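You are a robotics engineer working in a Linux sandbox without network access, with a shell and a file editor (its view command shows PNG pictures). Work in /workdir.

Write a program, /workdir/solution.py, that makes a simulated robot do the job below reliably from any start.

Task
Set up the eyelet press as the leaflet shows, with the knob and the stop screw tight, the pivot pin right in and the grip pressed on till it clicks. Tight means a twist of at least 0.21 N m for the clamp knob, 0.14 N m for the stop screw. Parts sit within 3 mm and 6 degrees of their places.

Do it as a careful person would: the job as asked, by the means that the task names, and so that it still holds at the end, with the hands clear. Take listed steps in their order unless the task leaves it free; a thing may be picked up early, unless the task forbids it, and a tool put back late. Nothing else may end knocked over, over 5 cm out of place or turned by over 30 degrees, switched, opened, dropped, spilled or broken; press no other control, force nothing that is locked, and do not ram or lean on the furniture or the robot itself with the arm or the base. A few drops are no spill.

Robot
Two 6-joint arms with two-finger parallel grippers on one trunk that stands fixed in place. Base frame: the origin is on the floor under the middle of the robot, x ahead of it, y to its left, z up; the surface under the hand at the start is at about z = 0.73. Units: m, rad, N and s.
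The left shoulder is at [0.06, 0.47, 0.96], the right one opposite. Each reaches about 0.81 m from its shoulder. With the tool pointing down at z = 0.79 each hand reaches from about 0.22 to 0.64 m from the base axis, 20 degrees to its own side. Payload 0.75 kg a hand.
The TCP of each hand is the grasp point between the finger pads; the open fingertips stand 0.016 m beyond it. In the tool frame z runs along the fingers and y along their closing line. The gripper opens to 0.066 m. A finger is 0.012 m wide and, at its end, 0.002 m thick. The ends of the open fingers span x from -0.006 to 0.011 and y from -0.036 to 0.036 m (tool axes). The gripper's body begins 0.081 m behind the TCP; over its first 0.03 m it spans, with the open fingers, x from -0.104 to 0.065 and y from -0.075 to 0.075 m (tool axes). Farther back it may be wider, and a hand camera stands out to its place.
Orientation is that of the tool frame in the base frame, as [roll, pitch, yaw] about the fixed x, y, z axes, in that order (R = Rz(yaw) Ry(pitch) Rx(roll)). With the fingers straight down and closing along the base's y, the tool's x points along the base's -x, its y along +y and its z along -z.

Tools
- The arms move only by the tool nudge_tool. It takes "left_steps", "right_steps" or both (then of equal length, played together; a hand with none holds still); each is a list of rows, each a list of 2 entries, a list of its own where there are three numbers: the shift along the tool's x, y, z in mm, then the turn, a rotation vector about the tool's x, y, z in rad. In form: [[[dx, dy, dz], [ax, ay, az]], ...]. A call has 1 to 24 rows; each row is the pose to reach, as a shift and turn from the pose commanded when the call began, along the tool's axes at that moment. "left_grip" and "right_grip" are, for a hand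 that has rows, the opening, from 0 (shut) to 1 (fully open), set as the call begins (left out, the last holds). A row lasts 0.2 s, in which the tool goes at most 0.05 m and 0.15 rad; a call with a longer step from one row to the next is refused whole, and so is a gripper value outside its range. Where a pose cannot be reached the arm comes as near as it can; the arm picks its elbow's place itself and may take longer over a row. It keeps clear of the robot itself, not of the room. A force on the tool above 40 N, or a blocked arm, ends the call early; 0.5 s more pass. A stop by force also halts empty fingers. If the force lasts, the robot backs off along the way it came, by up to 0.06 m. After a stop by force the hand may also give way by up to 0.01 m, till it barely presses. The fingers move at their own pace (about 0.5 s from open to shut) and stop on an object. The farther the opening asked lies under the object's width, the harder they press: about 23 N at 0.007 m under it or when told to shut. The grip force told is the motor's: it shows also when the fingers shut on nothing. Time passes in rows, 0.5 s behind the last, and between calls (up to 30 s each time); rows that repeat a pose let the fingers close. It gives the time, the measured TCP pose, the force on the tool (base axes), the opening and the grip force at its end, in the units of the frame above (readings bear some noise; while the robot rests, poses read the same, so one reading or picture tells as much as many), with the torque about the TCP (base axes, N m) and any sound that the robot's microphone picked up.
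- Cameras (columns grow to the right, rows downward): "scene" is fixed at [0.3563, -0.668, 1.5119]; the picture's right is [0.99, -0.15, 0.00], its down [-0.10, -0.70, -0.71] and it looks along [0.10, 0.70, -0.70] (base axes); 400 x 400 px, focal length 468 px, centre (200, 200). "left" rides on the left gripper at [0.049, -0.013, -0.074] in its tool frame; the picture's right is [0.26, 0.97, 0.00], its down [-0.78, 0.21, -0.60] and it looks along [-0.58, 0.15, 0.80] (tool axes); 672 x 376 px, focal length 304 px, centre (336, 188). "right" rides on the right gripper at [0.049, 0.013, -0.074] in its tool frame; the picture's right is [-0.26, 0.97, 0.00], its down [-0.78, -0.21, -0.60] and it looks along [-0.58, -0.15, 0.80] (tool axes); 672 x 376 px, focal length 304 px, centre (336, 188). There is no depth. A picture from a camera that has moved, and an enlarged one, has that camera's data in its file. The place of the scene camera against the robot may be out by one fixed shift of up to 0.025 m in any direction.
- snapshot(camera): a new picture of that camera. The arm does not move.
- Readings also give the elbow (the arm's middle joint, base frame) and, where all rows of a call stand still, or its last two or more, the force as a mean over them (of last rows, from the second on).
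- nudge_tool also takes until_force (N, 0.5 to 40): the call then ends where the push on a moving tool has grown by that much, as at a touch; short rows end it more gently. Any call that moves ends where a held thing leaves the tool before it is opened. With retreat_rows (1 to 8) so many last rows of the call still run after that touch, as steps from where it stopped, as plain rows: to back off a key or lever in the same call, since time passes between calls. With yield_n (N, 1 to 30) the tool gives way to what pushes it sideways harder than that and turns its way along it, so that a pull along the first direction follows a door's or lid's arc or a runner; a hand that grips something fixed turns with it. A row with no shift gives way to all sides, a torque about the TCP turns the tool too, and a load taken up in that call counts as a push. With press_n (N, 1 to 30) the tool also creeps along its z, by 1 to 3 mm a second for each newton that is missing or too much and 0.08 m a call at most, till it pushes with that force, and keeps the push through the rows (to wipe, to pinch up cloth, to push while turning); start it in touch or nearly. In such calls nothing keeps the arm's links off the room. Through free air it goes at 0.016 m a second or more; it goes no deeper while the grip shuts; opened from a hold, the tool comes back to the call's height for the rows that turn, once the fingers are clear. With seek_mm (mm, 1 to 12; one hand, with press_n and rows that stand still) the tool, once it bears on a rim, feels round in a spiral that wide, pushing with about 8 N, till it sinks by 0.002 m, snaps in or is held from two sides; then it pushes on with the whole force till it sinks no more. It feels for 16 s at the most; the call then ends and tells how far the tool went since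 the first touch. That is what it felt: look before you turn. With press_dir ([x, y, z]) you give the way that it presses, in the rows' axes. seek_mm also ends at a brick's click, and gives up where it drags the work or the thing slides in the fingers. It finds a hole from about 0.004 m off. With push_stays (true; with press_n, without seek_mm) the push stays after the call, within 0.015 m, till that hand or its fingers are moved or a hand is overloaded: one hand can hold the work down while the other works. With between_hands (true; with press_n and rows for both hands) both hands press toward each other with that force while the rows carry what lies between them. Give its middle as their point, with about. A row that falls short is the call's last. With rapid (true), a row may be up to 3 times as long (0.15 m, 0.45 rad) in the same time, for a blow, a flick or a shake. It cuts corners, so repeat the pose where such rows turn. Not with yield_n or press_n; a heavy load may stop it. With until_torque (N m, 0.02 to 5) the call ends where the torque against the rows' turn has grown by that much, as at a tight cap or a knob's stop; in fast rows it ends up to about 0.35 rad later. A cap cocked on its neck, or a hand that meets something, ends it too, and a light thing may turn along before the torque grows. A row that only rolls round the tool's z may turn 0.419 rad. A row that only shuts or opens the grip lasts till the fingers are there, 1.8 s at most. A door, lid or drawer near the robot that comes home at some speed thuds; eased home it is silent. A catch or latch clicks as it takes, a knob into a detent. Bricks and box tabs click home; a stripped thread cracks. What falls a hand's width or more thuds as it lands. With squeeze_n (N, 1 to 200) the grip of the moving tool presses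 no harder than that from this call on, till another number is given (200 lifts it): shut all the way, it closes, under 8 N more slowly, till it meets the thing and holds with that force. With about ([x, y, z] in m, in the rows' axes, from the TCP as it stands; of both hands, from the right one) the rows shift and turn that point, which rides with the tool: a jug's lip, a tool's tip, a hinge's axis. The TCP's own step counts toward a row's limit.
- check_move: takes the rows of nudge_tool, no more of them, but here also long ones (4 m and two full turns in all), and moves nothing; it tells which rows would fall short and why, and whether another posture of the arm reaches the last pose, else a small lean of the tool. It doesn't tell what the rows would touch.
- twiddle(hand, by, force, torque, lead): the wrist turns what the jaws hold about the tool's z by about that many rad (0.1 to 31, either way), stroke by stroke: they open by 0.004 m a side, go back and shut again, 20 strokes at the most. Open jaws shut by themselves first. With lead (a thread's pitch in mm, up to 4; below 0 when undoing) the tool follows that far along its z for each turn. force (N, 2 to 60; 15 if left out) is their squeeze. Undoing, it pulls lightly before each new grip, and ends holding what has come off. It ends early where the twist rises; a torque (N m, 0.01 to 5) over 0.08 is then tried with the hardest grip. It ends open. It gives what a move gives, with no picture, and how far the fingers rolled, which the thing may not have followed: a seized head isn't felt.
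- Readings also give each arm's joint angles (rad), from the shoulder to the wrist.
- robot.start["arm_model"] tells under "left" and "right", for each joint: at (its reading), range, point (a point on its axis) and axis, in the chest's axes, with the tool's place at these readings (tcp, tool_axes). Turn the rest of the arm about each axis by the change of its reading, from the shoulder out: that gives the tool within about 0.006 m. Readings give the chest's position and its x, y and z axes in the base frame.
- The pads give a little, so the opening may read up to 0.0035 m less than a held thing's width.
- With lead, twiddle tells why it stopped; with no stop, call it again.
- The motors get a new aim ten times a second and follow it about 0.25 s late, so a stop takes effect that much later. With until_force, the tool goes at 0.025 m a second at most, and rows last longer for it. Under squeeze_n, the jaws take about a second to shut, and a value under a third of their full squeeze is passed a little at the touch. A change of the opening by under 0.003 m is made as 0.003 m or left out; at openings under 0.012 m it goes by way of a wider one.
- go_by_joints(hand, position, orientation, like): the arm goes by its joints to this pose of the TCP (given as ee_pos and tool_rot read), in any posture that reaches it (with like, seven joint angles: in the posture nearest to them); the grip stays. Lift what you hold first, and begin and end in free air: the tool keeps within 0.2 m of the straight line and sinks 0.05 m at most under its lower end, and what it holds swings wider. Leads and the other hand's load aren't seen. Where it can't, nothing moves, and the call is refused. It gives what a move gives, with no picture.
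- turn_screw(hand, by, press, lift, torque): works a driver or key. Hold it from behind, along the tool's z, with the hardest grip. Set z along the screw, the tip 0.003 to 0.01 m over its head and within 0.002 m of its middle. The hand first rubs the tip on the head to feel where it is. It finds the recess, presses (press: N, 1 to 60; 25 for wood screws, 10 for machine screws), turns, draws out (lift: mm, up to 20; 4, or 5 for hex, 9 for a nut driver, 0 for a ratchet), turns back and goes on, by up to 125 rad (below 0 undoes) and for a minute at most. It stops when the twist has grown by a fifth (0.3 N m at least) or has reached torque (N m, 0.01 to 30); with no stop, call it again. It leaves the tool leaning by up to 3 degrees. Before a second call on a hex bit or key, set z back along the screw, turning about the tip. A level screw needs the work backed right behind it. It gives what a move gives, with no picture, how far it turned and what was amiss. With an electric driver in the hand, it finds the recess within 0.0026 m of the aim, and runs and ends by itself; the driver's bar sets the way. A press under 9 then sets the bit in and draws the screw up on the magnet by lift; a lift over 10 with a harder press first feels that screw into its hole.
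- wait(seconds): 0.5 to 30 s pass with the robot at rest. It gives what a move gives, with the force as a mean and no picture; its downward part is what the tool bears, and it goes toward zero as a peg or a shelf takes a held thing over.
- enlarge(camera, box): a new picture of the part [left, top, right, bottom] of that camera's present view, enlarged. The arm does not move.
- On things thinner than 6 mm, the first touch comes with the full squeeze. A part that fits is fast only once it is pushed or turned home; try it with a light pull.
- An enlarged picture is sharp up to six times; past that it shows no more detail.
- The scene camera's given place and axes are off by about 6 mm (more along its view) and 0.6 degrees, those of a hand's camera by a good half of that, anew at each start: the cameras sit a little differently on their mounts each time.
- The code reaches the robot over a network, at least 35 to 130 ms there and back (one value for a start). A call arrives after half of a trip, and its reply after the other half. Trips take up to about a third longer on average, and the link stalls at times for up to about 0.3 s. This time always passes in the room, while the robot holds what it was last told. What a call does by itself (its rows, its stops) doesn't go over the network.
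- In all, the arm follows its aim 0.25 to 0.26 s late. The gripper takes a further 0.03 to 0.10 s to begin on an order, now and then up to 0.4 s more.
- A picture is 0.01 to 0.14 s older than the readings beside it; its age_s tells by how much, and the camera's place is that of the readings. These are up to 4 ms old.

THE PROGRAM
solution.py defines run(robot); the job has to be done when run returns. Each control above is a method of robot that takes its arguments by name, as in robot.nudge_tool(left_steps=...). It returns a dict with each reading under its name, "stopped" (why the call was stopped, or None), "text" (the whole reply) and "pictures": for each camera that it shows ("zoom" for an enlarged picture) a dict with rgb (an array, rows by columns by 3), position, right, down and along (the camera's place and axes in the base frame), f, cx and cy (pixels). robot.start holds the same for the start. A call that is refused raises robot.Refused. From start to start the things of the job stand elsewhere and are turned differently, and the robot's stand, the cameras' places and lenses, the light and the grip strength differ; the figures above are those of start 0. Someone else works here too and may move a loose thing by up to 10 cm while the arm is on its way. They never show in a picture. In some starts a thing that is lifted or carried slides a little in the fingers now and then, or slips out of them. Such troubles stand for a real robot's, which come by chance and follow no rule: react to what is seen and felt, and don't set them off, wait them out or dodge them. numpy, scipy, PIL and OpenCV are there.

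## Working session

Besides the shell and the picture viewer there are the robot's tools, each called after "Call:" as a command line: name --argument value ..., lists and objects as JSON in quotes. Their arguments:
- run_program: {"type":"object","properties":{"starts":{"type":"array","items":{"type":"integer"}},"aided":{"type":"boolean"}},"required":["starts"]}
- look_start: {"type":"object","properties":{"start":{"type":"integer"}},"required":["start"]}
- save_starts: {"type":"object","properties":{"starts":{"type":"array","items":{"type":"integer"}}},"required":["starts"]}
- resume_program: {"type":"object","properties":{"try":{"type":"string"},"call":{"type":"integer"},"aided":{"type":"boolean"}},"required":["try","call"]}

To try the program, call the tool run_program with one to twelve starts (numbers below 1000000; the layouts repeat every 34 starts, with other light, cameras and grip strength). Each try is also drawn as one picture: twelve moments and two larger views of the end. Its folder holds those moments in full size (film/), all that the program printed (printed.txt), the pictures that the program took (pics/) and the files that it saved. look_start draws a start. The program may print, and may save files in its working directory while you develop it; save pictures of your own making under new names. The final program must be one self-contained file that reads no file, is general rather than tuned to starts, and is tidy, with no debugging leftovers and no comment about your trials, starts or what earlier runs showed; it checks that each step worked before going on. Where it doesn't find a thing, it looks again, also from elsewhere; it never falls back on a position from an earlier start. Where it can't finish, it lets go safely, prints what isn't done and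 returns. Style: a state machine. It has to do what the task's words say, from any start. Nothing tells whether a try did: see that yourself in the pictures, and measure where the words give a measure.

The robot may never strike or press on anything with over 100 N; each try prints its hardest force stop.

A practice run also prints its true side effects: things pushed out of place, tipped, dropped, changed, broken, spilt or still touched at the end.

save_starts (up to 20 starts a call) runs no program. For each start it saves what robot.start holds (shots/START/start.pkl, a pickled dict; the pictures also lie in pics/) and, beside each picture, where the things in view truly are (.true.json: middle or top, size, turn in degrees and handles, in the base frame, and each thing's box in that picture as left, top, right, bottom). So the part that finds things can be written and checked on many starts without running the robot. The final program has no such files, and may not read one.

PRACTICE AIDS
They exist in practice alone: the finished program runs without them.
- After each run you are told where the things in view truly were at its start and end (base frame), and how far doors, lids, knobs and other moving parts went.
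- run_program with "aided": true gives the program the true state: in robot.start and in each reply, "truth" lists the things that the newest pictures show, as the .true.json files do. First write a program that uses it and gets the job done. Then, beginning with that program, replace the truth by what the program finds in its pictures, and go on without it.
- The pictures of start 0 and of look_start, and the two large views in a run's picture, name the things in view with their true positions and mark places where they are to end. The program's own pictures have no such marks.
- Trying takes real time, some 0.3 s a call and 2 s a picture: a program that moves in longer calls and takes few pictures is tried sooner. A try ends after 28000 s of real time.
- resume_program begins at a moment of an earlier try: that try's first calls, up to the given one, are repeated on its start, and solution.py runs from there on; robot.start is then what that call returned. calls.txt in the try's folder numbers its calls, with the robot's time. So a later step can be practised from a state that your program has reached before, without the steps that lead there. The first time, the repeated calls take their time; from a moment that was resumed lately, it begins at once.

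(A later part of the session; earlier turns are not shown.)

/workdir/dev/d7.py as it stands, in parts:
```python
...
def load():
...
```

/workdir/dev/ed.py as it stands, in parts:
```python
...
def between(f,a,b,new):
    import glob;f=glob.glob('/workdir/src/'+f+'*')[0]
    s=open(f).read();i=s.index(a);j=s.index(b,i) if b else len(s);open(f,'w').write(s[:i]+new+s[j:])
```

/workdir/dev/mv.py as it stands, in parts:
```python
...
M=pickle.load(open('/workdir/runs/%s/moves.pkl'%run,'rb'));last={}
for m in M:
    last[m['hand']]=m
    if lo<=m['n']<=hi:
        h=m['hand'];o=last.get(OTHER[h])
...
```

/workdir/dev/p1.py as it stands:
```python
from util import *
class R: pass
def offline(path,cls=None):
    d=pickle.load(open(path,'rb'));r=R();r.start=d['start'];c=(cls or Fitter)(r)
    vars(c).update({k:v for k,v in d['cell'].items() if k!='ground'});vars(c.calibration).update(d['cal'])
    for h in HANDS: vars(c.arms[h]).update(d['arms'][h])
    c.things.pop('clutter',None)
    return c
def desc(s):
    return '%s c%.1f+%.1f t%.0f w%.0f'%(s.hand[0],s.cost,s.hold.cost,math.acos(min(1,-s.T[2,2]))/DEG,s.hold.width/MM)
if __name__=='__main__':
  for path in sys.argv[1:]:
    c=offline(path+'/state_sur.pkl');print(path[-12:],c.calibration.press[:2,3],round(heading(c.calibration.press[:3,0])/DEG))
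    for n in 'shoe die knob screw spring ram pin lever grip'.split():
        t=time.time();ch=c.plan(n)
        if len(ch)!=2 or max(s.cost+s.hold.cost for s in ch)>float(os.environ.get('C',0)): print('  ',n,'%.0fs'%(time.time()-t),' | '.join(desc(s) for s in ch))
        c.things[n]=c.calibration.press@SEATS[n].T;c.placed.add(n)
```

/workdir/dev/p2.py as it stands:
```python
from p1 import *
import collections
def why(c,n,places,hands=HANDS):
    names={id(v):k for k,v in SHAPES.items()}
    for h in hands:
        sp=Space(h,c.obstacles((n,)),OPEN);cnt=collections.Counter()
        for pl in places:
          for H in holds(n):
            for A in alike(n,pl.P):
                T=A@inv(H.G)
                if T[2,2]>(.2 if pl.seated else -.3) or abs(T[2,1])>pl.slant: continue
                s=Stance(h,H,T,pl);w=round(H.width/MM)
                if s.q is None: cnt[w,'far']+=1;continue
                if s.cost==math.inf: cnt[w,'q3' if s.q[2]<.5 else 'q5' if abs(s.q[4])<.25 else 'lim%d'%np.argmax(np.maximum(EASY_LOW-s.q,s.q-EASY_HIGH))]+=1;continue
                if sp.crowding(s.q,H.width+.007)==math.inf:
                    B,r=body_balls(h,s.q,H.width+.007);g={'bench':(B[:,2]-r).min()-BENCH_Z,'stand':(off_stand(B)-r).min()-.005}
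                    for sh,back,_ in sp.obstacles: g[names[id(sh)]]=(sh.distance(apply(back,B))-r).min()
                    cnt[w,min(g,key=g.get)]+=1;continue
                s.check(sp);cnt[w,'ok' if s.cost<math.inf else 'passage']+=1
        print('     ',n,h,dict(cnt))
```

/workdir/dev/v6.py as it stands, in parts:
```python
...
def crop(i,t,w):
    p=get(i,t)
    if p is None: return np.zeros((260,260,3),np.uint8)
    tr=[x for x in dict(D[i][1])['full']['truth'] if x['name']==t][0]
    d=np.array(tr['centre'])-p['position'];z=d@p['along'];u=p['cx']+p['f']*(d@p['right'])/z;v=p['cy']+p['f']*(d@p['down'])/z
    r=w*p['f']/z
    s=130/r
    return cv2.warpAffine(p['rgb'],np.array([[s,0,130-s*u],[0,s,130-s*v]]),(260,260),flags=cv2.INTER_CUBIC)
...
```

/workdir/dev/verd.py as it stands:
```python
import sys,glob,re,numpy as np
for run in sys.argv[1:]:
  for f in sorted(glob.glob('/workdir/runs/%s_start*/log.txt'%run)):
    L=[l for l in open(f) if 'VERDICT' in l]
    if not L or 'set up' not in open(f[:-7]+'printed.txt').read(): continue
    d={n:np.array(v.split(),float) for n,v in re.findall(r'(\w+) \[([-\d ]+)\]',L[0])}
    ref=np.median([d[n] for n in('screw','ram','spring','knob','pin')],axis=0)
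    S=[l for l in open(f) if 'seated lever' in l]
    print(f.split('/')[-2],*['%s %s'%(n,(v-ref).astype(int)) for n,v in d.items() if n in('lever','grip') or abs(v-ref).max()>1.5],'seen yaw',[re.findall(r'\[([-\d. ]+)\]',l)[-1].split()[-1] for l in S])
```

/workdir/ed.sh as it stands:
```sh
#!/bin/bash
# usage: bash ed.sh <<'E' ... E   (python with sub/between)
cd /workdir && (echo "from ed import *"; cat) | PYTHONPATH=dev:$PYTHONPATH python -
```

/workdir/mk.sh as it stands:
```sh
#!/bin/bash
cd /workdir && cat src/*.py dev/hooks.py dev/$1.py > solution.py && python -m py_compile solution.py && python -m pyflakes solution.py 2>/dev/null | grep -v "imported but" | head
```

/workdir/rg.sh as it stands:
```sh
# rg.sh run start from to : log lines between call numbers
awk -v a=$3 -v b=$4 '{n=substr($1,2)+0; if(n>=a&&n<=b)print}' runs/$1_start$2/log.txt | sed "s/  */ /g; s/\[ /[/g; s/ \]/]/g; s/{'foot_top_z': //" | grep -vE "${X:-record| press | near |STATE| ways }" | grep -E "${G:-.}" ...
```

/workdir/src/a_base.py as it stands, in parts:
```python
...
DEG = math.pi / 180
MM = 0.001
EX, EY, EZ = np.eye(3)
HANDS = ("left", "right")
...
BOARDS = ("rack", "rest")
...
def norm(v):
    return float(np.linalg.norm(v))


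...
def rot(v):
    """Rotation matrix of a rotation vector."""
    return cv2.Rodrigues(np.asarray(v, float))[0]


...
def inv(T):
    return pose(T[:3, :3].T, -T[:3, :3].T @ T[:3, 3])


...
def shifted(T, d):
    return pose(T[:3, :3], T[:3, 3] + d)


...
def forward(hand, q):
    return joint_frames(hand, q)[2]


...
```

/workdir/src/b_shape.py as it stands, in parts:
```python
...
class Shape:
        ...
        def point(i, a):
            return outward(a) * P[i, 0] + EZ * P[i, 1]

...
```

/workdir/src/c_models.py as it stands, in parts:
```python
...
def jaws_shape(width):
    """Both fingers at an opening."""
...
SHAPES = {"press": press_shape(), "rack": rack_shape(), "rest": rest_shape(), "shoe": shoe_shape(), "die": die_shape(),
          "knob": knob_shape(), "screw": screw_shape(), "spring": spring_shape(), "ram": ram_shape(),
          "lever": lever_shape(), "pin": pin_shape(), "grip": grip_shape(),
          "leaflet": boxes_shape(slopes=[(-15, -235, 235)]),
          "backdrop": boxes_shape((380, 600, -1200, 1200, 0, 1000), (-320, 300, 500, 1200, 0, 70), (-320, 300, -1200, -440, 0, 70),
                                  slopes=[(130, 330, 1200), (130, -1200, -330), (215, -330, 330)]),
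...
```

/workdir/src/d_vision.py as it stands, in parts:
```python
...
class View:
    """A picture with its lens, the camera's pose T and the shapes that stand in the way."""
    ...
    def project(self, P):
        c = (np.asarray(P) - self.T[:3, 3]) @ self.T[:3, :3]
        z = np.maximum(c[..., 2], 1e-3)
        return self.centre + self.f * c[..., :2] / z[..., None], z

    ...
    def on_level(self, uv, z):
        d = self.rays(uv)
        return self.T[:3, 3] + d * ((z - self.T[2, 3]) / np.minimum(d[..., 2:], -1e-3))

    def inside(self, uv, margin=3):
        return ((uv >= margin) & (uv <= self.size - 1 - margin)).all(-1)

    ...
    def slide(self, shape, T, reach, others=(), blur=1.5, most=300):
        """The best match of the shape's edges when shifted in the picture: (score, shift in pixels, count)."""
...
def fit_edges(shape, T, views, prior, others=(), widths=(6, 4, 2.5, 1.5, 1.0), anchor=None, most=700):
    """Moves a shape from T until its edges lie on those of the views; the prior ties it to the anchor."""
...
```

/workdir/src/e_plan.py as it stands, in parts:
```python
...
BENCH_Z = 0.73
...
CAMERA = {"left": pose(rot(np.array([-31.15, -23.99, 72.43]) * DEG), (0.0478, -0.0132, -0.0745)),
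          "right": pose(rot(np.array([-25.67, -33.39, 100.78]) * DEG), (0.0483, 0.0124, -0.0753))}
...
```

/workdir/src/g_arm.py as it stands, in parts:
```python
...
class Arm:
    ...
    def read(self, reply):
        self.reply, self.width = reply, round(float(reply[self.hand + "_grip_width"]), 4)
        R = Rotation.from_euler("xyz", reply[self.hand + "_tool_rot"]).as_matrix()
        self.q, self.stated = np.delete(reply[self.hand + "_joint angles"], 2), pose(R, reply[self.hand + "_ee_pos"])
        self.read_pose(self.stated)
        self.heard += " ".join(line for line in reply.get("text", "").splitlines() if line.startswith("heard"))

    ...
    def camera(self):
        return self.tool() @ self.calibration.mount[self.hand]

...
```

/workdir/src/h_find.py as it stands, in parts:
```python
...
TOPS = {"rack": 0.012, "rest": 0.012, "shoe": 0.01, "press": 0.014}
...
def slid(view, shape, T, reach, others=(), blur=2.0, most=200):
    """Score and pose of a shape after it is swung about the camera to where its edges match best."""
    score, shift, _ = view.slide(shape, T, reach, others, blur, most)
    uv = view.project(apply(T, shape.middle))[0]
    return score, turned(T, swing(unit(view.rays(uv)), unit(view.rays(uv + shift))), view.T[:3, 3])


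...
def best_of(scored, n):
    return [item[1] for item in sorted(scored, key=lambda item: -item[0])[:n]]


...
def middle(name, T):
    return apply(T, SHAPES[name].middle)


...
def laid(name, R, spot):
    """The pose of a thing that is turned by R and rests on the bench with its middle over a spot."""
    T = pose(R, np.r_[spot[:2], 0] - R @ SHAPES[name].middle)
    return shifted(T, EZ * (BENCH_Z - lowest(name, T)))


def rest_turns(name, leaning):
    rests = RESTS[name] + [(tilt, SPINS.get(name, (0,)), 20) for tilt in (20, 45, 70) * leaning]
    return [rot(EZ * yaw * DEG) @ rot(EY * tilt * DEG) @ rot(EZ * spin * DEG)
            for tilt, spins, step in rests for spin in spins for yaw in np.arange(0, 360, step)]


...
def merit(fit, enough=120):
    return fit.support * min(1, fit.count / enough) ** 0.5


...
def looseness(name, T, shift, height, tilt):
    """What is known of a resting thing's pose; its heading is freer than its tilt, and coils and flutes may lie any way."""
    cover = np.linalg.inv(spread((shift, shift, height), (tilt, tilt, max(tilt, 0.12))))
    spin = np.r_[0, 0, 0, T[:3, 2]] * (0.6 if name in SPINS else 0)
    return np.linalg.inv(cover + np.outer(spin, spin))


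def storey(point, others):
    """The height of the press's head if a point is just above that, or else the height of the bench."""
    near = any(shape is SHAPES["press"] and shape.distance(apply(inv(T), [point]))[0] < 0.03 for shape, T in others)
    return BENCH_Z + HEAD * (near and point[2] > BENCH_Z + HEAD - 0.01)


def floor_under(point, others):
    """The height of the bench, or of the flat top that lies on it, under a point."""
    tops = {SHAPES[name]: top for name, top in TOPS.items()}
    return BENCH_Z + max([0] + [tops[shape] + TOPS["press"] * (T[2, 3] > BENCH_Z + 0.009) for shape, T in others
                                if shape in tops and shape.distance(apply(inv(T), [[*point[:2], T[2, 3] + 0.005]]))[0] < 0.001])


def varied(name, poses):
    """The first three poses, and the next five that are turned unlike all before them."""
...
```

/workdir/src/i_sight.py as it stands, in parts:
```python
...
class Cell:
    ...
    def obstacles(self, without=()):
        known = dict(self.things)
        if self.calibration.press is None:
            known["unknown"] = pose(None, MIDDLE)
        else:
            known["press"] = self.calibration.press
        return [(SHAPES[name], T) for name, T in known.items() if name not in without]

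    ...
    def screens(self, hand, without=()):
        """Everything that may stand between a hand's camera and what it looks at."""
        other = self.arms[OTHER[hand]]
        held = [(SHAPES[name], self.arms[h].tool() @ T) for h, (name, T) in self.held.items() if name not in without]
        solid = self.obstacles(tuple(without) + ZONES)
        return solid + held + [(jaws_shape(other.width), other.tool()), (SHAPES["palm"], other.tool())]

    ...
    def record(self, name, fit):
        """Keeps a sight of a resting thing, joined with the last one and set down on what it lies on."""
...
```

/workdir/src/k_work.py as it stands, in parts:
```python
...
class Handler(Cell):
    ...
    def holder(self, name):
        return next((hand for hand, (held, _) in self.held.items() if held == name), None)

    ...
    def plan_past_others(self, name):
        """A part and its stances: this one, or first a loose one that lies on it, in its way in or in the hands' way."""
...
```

```bash
cd /workdir && sed -n '5,12p;95,100p;121,149p' src/h_find.py | cut -c1-200; cat dev/q7.py | cut -c1-160 | head -8; grep -n -A12 "^def offline" dev/p1.py | cut -c1-200; ls runs/081_start307/pics | grep png | awk -F_ '$1>=737 && $1<=1034' | tr '\n' ' ' | cut -c1-400; grep -c "try pin" runs/081_start307/log.txt;  G="try pin" W=80 bash rg.sh 081 307 737 830 | head -12
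```

```text
# How each thing may rest: the tilt of its z from the vertical, its turns about that z, and the step of heading to try.
RESTS = {"rack": [(0, (0,), 5)], "rest": [(0, (0,), 5)], "spring": [(0, (0,), 45), (90, (0, 90, 180, 270), 15)],
         "screw": [(90, (0,), 12), (180, (0,), 360), (70, (0,), 15)], "shoe": [(0, (0,), 7.5)],
         "knob": [(90, (0, 22), 12), (180, (0, 15, 30), 360), (69, (0,), 15)], "pin": [(85, (0,), 12), (180, (0,), 360)],
         "grip": [(90, (0,), 10), (0, (0,), 360)], "ram": [(86, (0,), 7.5), (180, (0,), 360)], "lever": [(90, (0, 90), 5)],
         "die": [(0, (0,), 360), (157, (0,), 45), (90, (0,), 20), (62, (0,), 20), (28, (0,), 45)]}
SPINS = {"spring": (0, 90, 180, 270), "knob": (0, 15, 30)}
TOPS = {"rack": 0.012, "rest": 0.012, "shoe": 0.01, "press": 0.014}
def rest_turns(name, leaning):
    rests = RESTS[name] + [(tilt, SPINS.get(name, (0,)), 20) for tilt in (20, 45, 70) * leaning]
    return [rot(EZ * yaw * DEG) @ rot(EY * tilt * DEG) @ rot(EZ * spin * DEG)
            for tilt, spins, step in rests for spin in spins for yaw in np.arange(0, 360, step)]


def looseness(name, T, shift, height, tilt):
    """What is known of a resting thing's pose; its heading is freer than its tilt, and coils and flutes may lie any way."""
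    cover = np.linalg.inv(spread((shift, shift, height), (tilt, tilt, max(tilt, 0.12))))
    spin = np.r_[0, 0, 0, T[:3, 2]] * (0.6 if name in SPINS else 0)
    return np.linalg.inv(cover + np.outer(spin, spin))


def storey(point, others):
    """The height of the press's head if a point is just above that, or else the height of the bench."""
    near = any(shape is SHAPES["press"] and shape.distance(apply(inv(T), [point]))[0] < 0.03 for shape, T in others)
    return BENCH_Z + HEAD * (near and point[2] > BENCH_Z + HEAD - 0.01)


def floor_under(point, others):
    """The height of the bench, or of the flat top that lies on it, under a point."""
    tops = {SHAPES[name]: top for name, top in TOPS.items()}
    return BENCH_Z + max([0] + [tops[shape] + TOPS["press"] * (T[2, 3] > BENCH_Z + 0.009) for shape, T in others
                                if shape in tops and shape.distance(apply(inv(T), [[*point[:2], T[2, 3] + 0.005]]))[0] < 0.001])


def varied(name, poses):
    """The first three poses, and the next five that are turned unlike all before them."""
    chosen, axis = poses[:3], 0 if name in ("shoe",) + BOARDS else 2
    for T in poses[3:]:
        if all(T[:3, axis] @ other[:3, axis] < math.cos(32 * DEG) for other in chosen):
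            chosen.append(T)
    return chosen[:8]


from p2 import *
c=offline('../runs/'+sys.argv[1]+'/state_%s.pkl'%sys.argv[3],Job);n=sys.argv[2]
for p in list(SEATS)[:list(SEATS).index(n)]:
    c.things[p]=c.calibration.press@SEATS[p].T;c.placed.add(p)
c.impasses.clear()
print('in leaflet frame',apply(inv(c.things['leaflet']),apply(c.things[n],SHAPES[n].P)).max(0)/MM)
for k in range(6):
    t=time.time();m,ch=c.plan_past_others(n);print(c.impasses[n],m,'%.0fs'%(time.time()-t),' | '.join(desc(s) for s in ch))
3:def offline(path,cls=None):
4-    d=pickle.load(open(path,'rb'));r=R();r.start=d['start'];c=(cls or Fitter)(r)
5-    vars(c).update({k:v for k,v in d['cell'].items() if k!='ground'});vars(c.calibration).update(d['cal'])
6-    for h in HANDS: vars(c.arms[h]).update(d['arms'][h])
7-    c.things.pop('clutter',None)
8-    return c
9-def desc(s):
10-    return '%s c%.1f+%.1f t%.0f w%.0f'%(s.hand[0],s.cost,s.hold.cost,math.acos(min(1,-s.T[2,2]))/DEG,s.hold.width/MM)
11-if __name__=='__main__':
12-  for path in sys.argv[1:]:
13-    c=offline(path+'/state_sur.pkl');print(path[-12:],c.calibration.press[:2,3],round(heading(c.calibration.press[:3,0])/DEG))
14-    for n in 'shoe die knob screw spring ram pin lever grip'.split():
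15-        t=time.time();ch=c.plan(n)
1000_left.png 1003_zoom.png 1006_left.png 1008_left.png 1009_zoom.png 1014_right.png 1019_left.png 1022_left.png 1027_right.png 1031_left.png 1034_left.png 737_zoom.png 739_zoom.png 748_zoom.png 751_zoom.png 757_zoom.png 759_zoom.png 761_zoom.png 767_zoom.png 772_zoom.png 775_zoom.png 792_zoom.png 798_zoom.png 803_zoom.png 808_zoom.png 813_right.png 819_left.png 824_right.png 829_left.png 830_zoom
20
[741] try pin 0.226 342 0.201 False False False [309.52 23.96 752.93] -0.641
[762] try pin 0.492 336 0.623 False False False [324.14 -8.11 746.59] 4.23
[767] try pin 0.52 333 0.454 False False False [321.55 -8.23 747.25] 9.57
[769] try pin 0.522 333 0.446 False False False [320.93 -8.55 747.42] 9.88
[777] try pin 0.546 265 0.781 False False False [324.76 -8.27 747.76] 6.2
[782] try pin 0.471 285 0.493 False False False [323.72 -5.36 741.56] 3.8
[816] try pin 0.244 317 0 False False False [300.67 28.63 738.59] 0.572
```

```bash
cd /workdir && bash ed.sh <<'E'
between('h_','def recognise(','def oddities(','''def settled(name, G, rough, view, others):
    """Scored fits from a guess G at a resting thing: one that keeps its height and tilt, and one that leaves them freer."""
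    shape, fits = SHAPES[name], []
    for height, tilt, favour in ((0.0005, 0.006, 1.15), (0.006, 0.002 / shape.radius, 1))[:1 if name in BOARDS else 2]:
        prior = looseness(name, G, 0.012, height, tilt)
        T = fit_edges(shape, G, [rough], prior, others, (4, 3, 2, 1.2), most=200).T
        fit = fit_edges(shape, T, [view], prior, others, (3, 2), G, 400)
        fit = fit_edges(shape, fit.T, [view], looseness(name, G, 0.004, 0.002, 0.0006 / shape.radius), others, (1.6, 1.3), most=400)
        fits.append((merit(fit) * fit.count ** 0.1 * favour, fit))
    return fits


def recognise(name, view, point, reach, others, hints=(), thorough=False):
    """The best fit of a thing that rests, any way up or as hinted, within reach (m) of the line of sight to a point.

    A thorough search also tries how a part that fits poorly might lean on something.
    """
    level = storey(point, others)
    shape, spot = SHAPES[name], view.on_level(view.project(point)[0], level + 0.015)
    rough = view.crop(spot, shape.radius + reach + 0.01, np.clip(42 / shape.radius, 600, 2200))
    pixels = int(reach * rough.f / rough.project(spot)[1])

    def guess(R):
        T = shifted(laid(name, R, spot), EZ * (level - BENCH_Z))
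        score, shift, _ = rough.slide(shape, T, pixels, [o for o in others if o[0] not in map(SHAPES.get, TOPS)], 1.6, 100)
        centre = middle(name, T)
        aim = rough.project(centre)[0] + shift
        height = centre[2] + max(floor_under(rough.on_level(aim, centre[2] + 0.008), others) - level, 0)
        return score, shifted(T, rough.on_level(aim, height) - centre)

    def search(turns, starts):
        fits = []
        for k, G in enumerate(starts + varied(name, best_of([guess(R) for R in turns], len(turns)))):
            if k > 3 and merit(best_of(fits, 1)[0]) > 0.65:
                break
            fits += settled(name, G, rough, view, others)
        return best_of(fits, 1)[0]

    fit = search(rest_turns(name, bool(level > BENCH_Z)), best_of([slid(rough, shape, T, pixels, others, 1.6) for T in hints], 3))
    if thorough and name not in BOARDS and 0.3 < merit(fit) < 0.6:
        leaning = search([rot(w * 0.03 / shape.radius) @ fit.T[:3, :3] for w in np.random.default_rng(0).uniform(-1, 1, (300, 3))], [])
        return leaning if merit(leaning) > max(merit(fit) + 0.05, 0.6) else fit
    return fit


''')
sub('i_','others, [fit.T, *hints] * (n == name)) for n in rivals}','others, [fit.T, *hints] * (n == name), n == name) for n in rivals}')
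sub('i_','again = recognise(name, view, middle(name, T), 0.02, others)','again = recognise(name, view, middle(name, T), 0.02, others, thorough=True)')
sub('k_','''        taken = self.obstacles([name])
''','''        lost = [part for part in self.last_seen if part not in self.things and not self.holder(part)]
        taken = self.obstacles([name]) + [(SHAPES[n], laid(n, self.last_seen[n][:3, :3], middle(n, self.last_seen[n]))) for n in lost]
''')
E
sed -n '/^def oddities/,+2p' src/h_find.py; grep -c "def oddities" src/h_find.py; head -2 dev/p1.py | cut -c1-250; cat runs/081_start307/pics/730_zoom.json | head -c 400; echo
cat > dev/q9.py <<'E'
from p2 import *
import json,glob
D='../runs/'+sys.argv[1];c=offline(D+'/state_end.pkl',Job);name=sys.argv[2];spot=np.array(eval(sys.argv[3]))
M=pickle.load(open(D+'/moves.pkl','rb'))
def view_at(n):
    f=glob.glob(D+'/pics/%03d_*.png'%n)[0];p=json.load(open(f[:-3]+'json'));p=dict(p,rgb=cv2.imread(f)[...,::-1].copy())
    best=[]
    for h in HANDS:
        q=[m for m in M if m['n']<=n and m['hand']==h][-1]['q'];best.append((norm((forward(h,q)@CAMERA[h])[:3,3]-p['position']),h,q))
    d,h,q=min(best);a=c.arms[h];a.q=q
    return h,d,View(p,a.camera(),[(jaws_shape(.04),inv(c.calibration.mount[h]))])
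for n in map(int,sys.argv[4:]):
    h,d,v=view_at(n)
    if not v.inside(v.project(spot)[0]): print(n,'out');continue
    for th in (False,True):
        t=time.time();f=recognise(name,v,spot,.025,c.screens(h,[name]),thorough=th)
        print(n,h,'%.3f'%d,'m%.2f'%merit(f),f.count,np.round(middle(name,f.T)/MM),'tilt %.0f'%(math.acos(f.T[2,2])/DEG),'%.0fs'%(time.time()-t),end=' | ')
    print()
E
cd dev; python q9.py 081_start307 pin "[.326,-.008,.745]" 730 737 739 761 767 772 775 2>&1 | tail -12
```

```text
def oddities(view, known, press):
    """Pixels round which a picture shows edges of all directions that no known thing explains, the clearest first."""
    small = [(shape, T) for shape, T in known if shape not in (SHAPES["rack"], SHAPES["rest"], SHAPES["press"], SHAPES["shoe"])]
1
from util import *
class R: pass
{"position": [0.2452, -0.1827, 1.0236], "right": [-0.852, 0.5236, 0.001], "down": [0.3291, 0.5341, 0.7788], "along": [0.4072, 0.6639, -0.6273], "f": 434.8, "cx": 338.9, "cy": 268.8, "age_s": 0.033}
730 left 0.278 m0.36 239 [335. -36. 738.] tilt 85 0s | 730 left 0.278 m0.36 239 [335. -36. 738.] tilt 85 1s | 
737 right 0.239 m0.35 157 [338. -10. 738.] tilt 84 0s | 737 right 0.239 m0.35 157 [338. -10. 738.] tilt 84 1s | 
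739 out
761 left 0.298 m0.27 94 [327. -13. 738.] tilt 84 0s | 761 left 0.298 m0.27 94 [327. -13. 738.] tilt 84 0s | 
767 right 0.245 m0.37 163 [351.  -7. 738.] tilt 85 0s | 767 right 0.245 m0.37 163 [351.  -7. 738.] tilt 85 1s | 
772 out
775 left 0.154 m0.16 131 [307. -15. 738.] tilt 85 0s | 775 left 0.154 m0.16 131 [307. -15. 738.] tilt 85 0s | 
```

```bash
cd /workdir/dev && python - <<'E'
s=open('q9.py').read()
s=s.replace("""    for h in HANDS:
        q=[m for m in M if m['n']<=n and m['hand']==h][-1]['q'];best""","""    for m in M:
        h,q=m['hand'],m['q']
        if abs(m['n']-n)<30: best""").replace("d,h,q=min(best)","d,h,q=min(best,key=lambda b:b[0])").replace("print(n,'out');continue","continue")
open('q9.py','w').write(s)
E
python q9.py 081_start307 pin "[.326,-.008,.745]" $(ls ../runs/081_start307/pics | grep zoom.png | awk -F_ '$1>=735 && $1<=900{print $1+0}') 2>&1 | tail -14
```

```text
739 right 0.036 m0.48 164 [336.   3. 738.] tilt 87 0s | 739 right 0.036 m0.48 164 [336.   3. 738.] tilt 87 1s | 
748 left 0.043 m0.62 312 [319.   2. 744.] tilt 81 0s | 748 left 0.043 m0.62 312 [319.   2. 744.] tilt 81 0s | 
751 left 0.077 m0.41 299 [313. -30. 741.] tilt 84 0s | 751 left 0.077 m0.41 299 [313. -30. 741.] tilt 84 1s | 
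759 left 0.063 m0.70 273 [321.  -2. 744.] tilt 85 0s | 759 left 0.063 m0.70 273 [321.  -2. 744.] tilt 85 0s | 
761 left 0.112 m0.47 195 [305.  19. 739.] tilt 85 0s | 761 left 0.112 m0.47 195 [305.  19. 739.] tilt 85 1s | 
767 left 0.104 m0.39 178 [333. -27. 739.] tilt 85 0s | 767 left 0.104 m0.39 178 [333. -27. 739.] tilt 85 1s | 
772 left 0.129 m0.00 0 [326.  -8. 738.] tilt 85 0s | 772 left 0.129 m0.00 0 [326.  -8. 738.] tilt 85 0s | 
775 left 0.109 m0.00 0 [326.  -8. 738.] tilt 85 0s | 775 left 0.109 m0.00 0 [326.  -8. 738.] tilt 85 0s | 
792 left 0.150 m0.39 138 [345.   9. 737.] tilt 86 0s | 792 left 0.150 m0.39 138 [345.   9. 737.] tilt 86 1s | 
803 right 0.108 m0.38 138 [310.  -4. 738.] tilt 84 0s | 803 right 0.108 m0.38 138 [310.  -4. 738.] tilt 84 1s | 
835 right 0.019 m0.50 255 [323.  -3. 740.] tilt 85 0s | 835 right 0.019 m0.50 255 [323.  -3. 740.] tilt 85 1s | 
837 right 0.027 m0.53 342 [324. -11. 746.] tilt 82 0s | 837 right 0.027 m0.67 372 [325. -11. 744.] tilt 60 1s | 
845 left 0.019 m0.27 298 [311. -17. 738.] tilt 85 1s | 845 left 0.019 m0.27 298 [311. -17. 738.] tilt 85 1s | 
850 right 0.020 m0.48 272 [322.  -5. 738.] tilt 85 0s | 850 right 0.020 m0.60 378 [322.  -9. 742.] tilt 69 1s | 
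```

```bash
cd /workdir/dev && sed -i "s/abs(m\['n'\]-n)<30/-160<m['n']-n<5/" q9.py && python q9.py 081_start307 pin "[.326,-.008,.745]" $(ls ../runs/081_start307/pics | grep zoom.png | awk -F_ '$1>=800 && $1<=1200{print $1+0}' | sort -n) 2>&1 | cut -c1-130 | tail -14
```

```text
835 right 0.000 m0.51 335 [321.  -8. 747.] tilt 82 0s | 835 right 0.000 m0.68 360 [322.  -7. 745.] tilt 58 1s | 
837 right 0.000 m0.53 331 [322.  -8. 747.] tilt 80 0s | 837 right 0.000 m0.67 369 [323.  -8. 745.] tilt 57 1s | 
845 left 0.000 m0.48 337 [324.  -8. 747.] tilt 67 1s | 845 left 0.000 m0.48 337 [324.  -8. 747.] tilt 67 1s | 
850 right 0.000 m0.47 283 [324.  -5. 741.] tilt 83 0s | 850 right 0.000 m0.67 351 [322.  -7. 745.] tilt 58 1s | 
918 left 0.000 m0.51 327 [325.  -9. 746.] tilt 68 1s | 918 left 0.000 m0.65 308 [323.  -8. 745.] tilt 57 1s | 
923 right 0.000 m0.47 261 [323.  -4. 742.] tilt 84 0s | 923 right 0.000 m0.65 376 [322.  -7. 745.] tilt 57 1s | 
931 left 0.000 m0.49 328 [325.  -9. 747.] tilt 69 1s | 931 left 0.000 m0.49 328 [325.  -9. 747.] tilt 69 2s | 
936 right 0.000 m0.44 245 [324.  -3. 740.] tilt 84 0s | 936 right 0.000 m0.66 383 [322.  -8. 745.] tilt 57 1s | 
965 left 0.000 m0.38 311 [321. -13. 743.] tilt 70 1s | 965 left 0.000 m0.65 321 [322.  -8. 745.] tilt 57 2s | 
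990 left 0.000 m0.38 321 [325. -15. 738.] tilt 84 1s | 990 left 0.000 m0.67 327 [322.  -8. 745.] tilt 57 1s | 
1003 left 0.000 m0.59 148 [322.  -7. 753.] tilt 72 0s | 1003 left 0.000 m0.59 148 [322.  -7. 753.] tilt 72 1s | 
1009 left 0.000 m0.41 130 [319. -10. 739.] tilt 84 0s | 1009 left 0.000 m0.66 144 [322.  -8. 744.] tilt 59 1s | 
1054 left 0.000 m0.40 119 [309.  -3. 737.] tilt 87 0s | 1054 left 0.000 m0.40 119 [309.  -3. 737.] tilt 87 1s | 
1101 left 0.001 m0.41 290 [324. -13. 741.] tilt 74 1s | 1101 left 0.001 m0.63 323 [322.  -8. 745.] tilt 57 2s | 
```

```bash
cd /workdir/dev; cat >> q9.py <<'E'
if 'plan' in os.environ:
    c.record(name,f);m,ch=c.plan_past_others('lever');print(m,' | '.join(desc(s) for s in ch))
E
sed -i 's/^import json,glob/import json,glob,os/' q9.py; plan=1 python q9.py 081_start307 pin "[.326,-.008,.745]" 835 | tail -1; cd ..; python dev/verd.py 081 | cut -c1-170; python dev/kn.py 81 >/dev/null; python dev/kn2.py 2>/dev/null | sed -n '1p;3p'; for s in 310 316 317; do grep -B3 "STOPPED" runs/081_start$s/log.txt | grep -v "record\|near\|ways" | cut -c1-130; done
```

```text
pin r c0.5+0.9 t22 w18 | r c1.2+0.9 t5 w18
081_start306 lever [-2 -1  0] grip [-2  0 -1] seen yaw ['-0.12', '-3.01', '-0.23', '-2.34', '-0.39']
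081_start308 lever [0 0 0] grip [ 1  0 -2] seen yaw ['-0.89', '-0.22', '0.21', '0.23', '0.28']
081_start309 lever [ 0 -1  0] grip [ 1  0 -2] seen yaw ['1.66', '1.29', '-0.02', '2.02', '-2.2']
081_start310 lever [ 0 -1  0] grip [ 1 -1 -1] seen yaw ['1.89', '2.22', '0.14', '2.16']
081_start311 lever [0 0 0] grip [ 1  0 -1] seen yaw ['0.86', '1.59', '2.06', '-1.77', '0.02', '-1.81', '-1.78']
081_start312 lever [ 2 -1  0] grip [ 1 -1 -2] seen yaw ['0.13', '0.8', '-0.15', '1.75', '2.1']
081_start313 lever [ 1 -1  0] grip [ 2 -1 -1] seen yaw ['-0.13', '0.38', '-1.38', '0.45']
081_start314 lever [ 0 -1  0] grip [ 0 -1 -1] seen yaw ['-0.26', '1.62', '1.73', '0.04']
081_start315 lever [ 1 -1  0] grip [ 2  0 -2] seen yaw ['1.9', '1.72', '-0.49', '1.45', '-0.25']
081_start316 lever [0 0 0] grip [ 1  0 -1] seen yaw ['0.63', '1.77', '-0.33', '-0.26']
081_start317 screw [2 0 1] lever [ 1 -1  0] grip [ 4 -1 -2] seen yaw ['-0.87', '-2.4', '0.2', '-1.93', '-2.06']
12 drops 0 kicks
iters 1..2:0/0 2..4:0/4 4..7:0/4 7..12:0/1 12..20:0/2 20..50:0/1
[800] step 6 0 6.24 [-0.   -0.33 -0.12]
[800] STATE releasing pin
[801] step 0 4 4.01 [-0.   -0.38 -0.69]
[802] STOPPED nudge_tool stopped in row 2 (left hand): the force on the tool passed its limit at 40 N (the readings are from after
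[319] stroke 0.558 28 28 26.5 0.323 0.28 [3.4, -9.5, -6.1]
[323] stroke 0.267 28 28 26.5 0.703 0.64 [4.7, -12.5, -6.4]
[327] stroke 0 28 28 26.5 0.376 0.36 [8.3, -10.3, -7.2]
[331] STOPPED nudge_tool stopped in row 4 (left hand): the force on the tool passed its limit at 40 N (the readings are from after
[302] stroke 0.85 28 28 26.5 0.212 0.19 [8.7, -11.7, -8.9]
[306] stroke 0.558 28 28 26.5 0.16 0.13 [5.7, -10.6, -6.3]
[310] stroke 0.267 28 28 26.7 0.212 0.19 [4.7, -7.8, -7.4]
[313] STOPPED nudge_tool stopped in row 21 (left hand): the force on the tool passed its limit at 40 N (the readings are from afte
```

```bash
cd /workdir && for p in knob screw; do for d in runs/081_start*; do grep "TRUE $p" $d/log.txt | sed 's/.*yaw \([-0-9.]*\).*/\1/' | awk 'NR==1{a=$1}{b=$1}END{printf "%d ",(a-b+720)%360}'; done; echo; done; python dev/strip.py && cp solution.py dev/old/solution_082.py
```

```text
31 36 25 26 37 40 33 30 26 22 28 21 
341 331 336 339 335 338 334 338 348 349 335 335 
unused top: []
unused methods: []
unused attrs: []
3168 lines; long: [1767]
```

```bash
cd /workdir && sed -n 1767p solution.py && bash ed.sh <<'E'
sub('i_','''            fits = {n: recognise(n, view, spot, 0.012 + shape.radius * 0.6, others, [fit.T, *hints] * (n == name), n == name) for n in rivals}''',
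'''            reach = 0.012 + shape.radius * 0.6
            fits = {n: recognise(n, view, spot, reach, others, [fit.T, *hints] * (n == name), n == name) for n in rivals}''')
E
python dev/strip.py && cp solution.py dev/old/solution_082.py && ./mk.sh t10
```

```text
            fits = {n: recognise(n, view, spot, 0.012 + shape.radius * 0.6, others, [fit.T, *hints] * (n == name), n == name) for n in rivals}
unused top: []
unused methods: []
unused attrs: []
3169 lines; long: []
```

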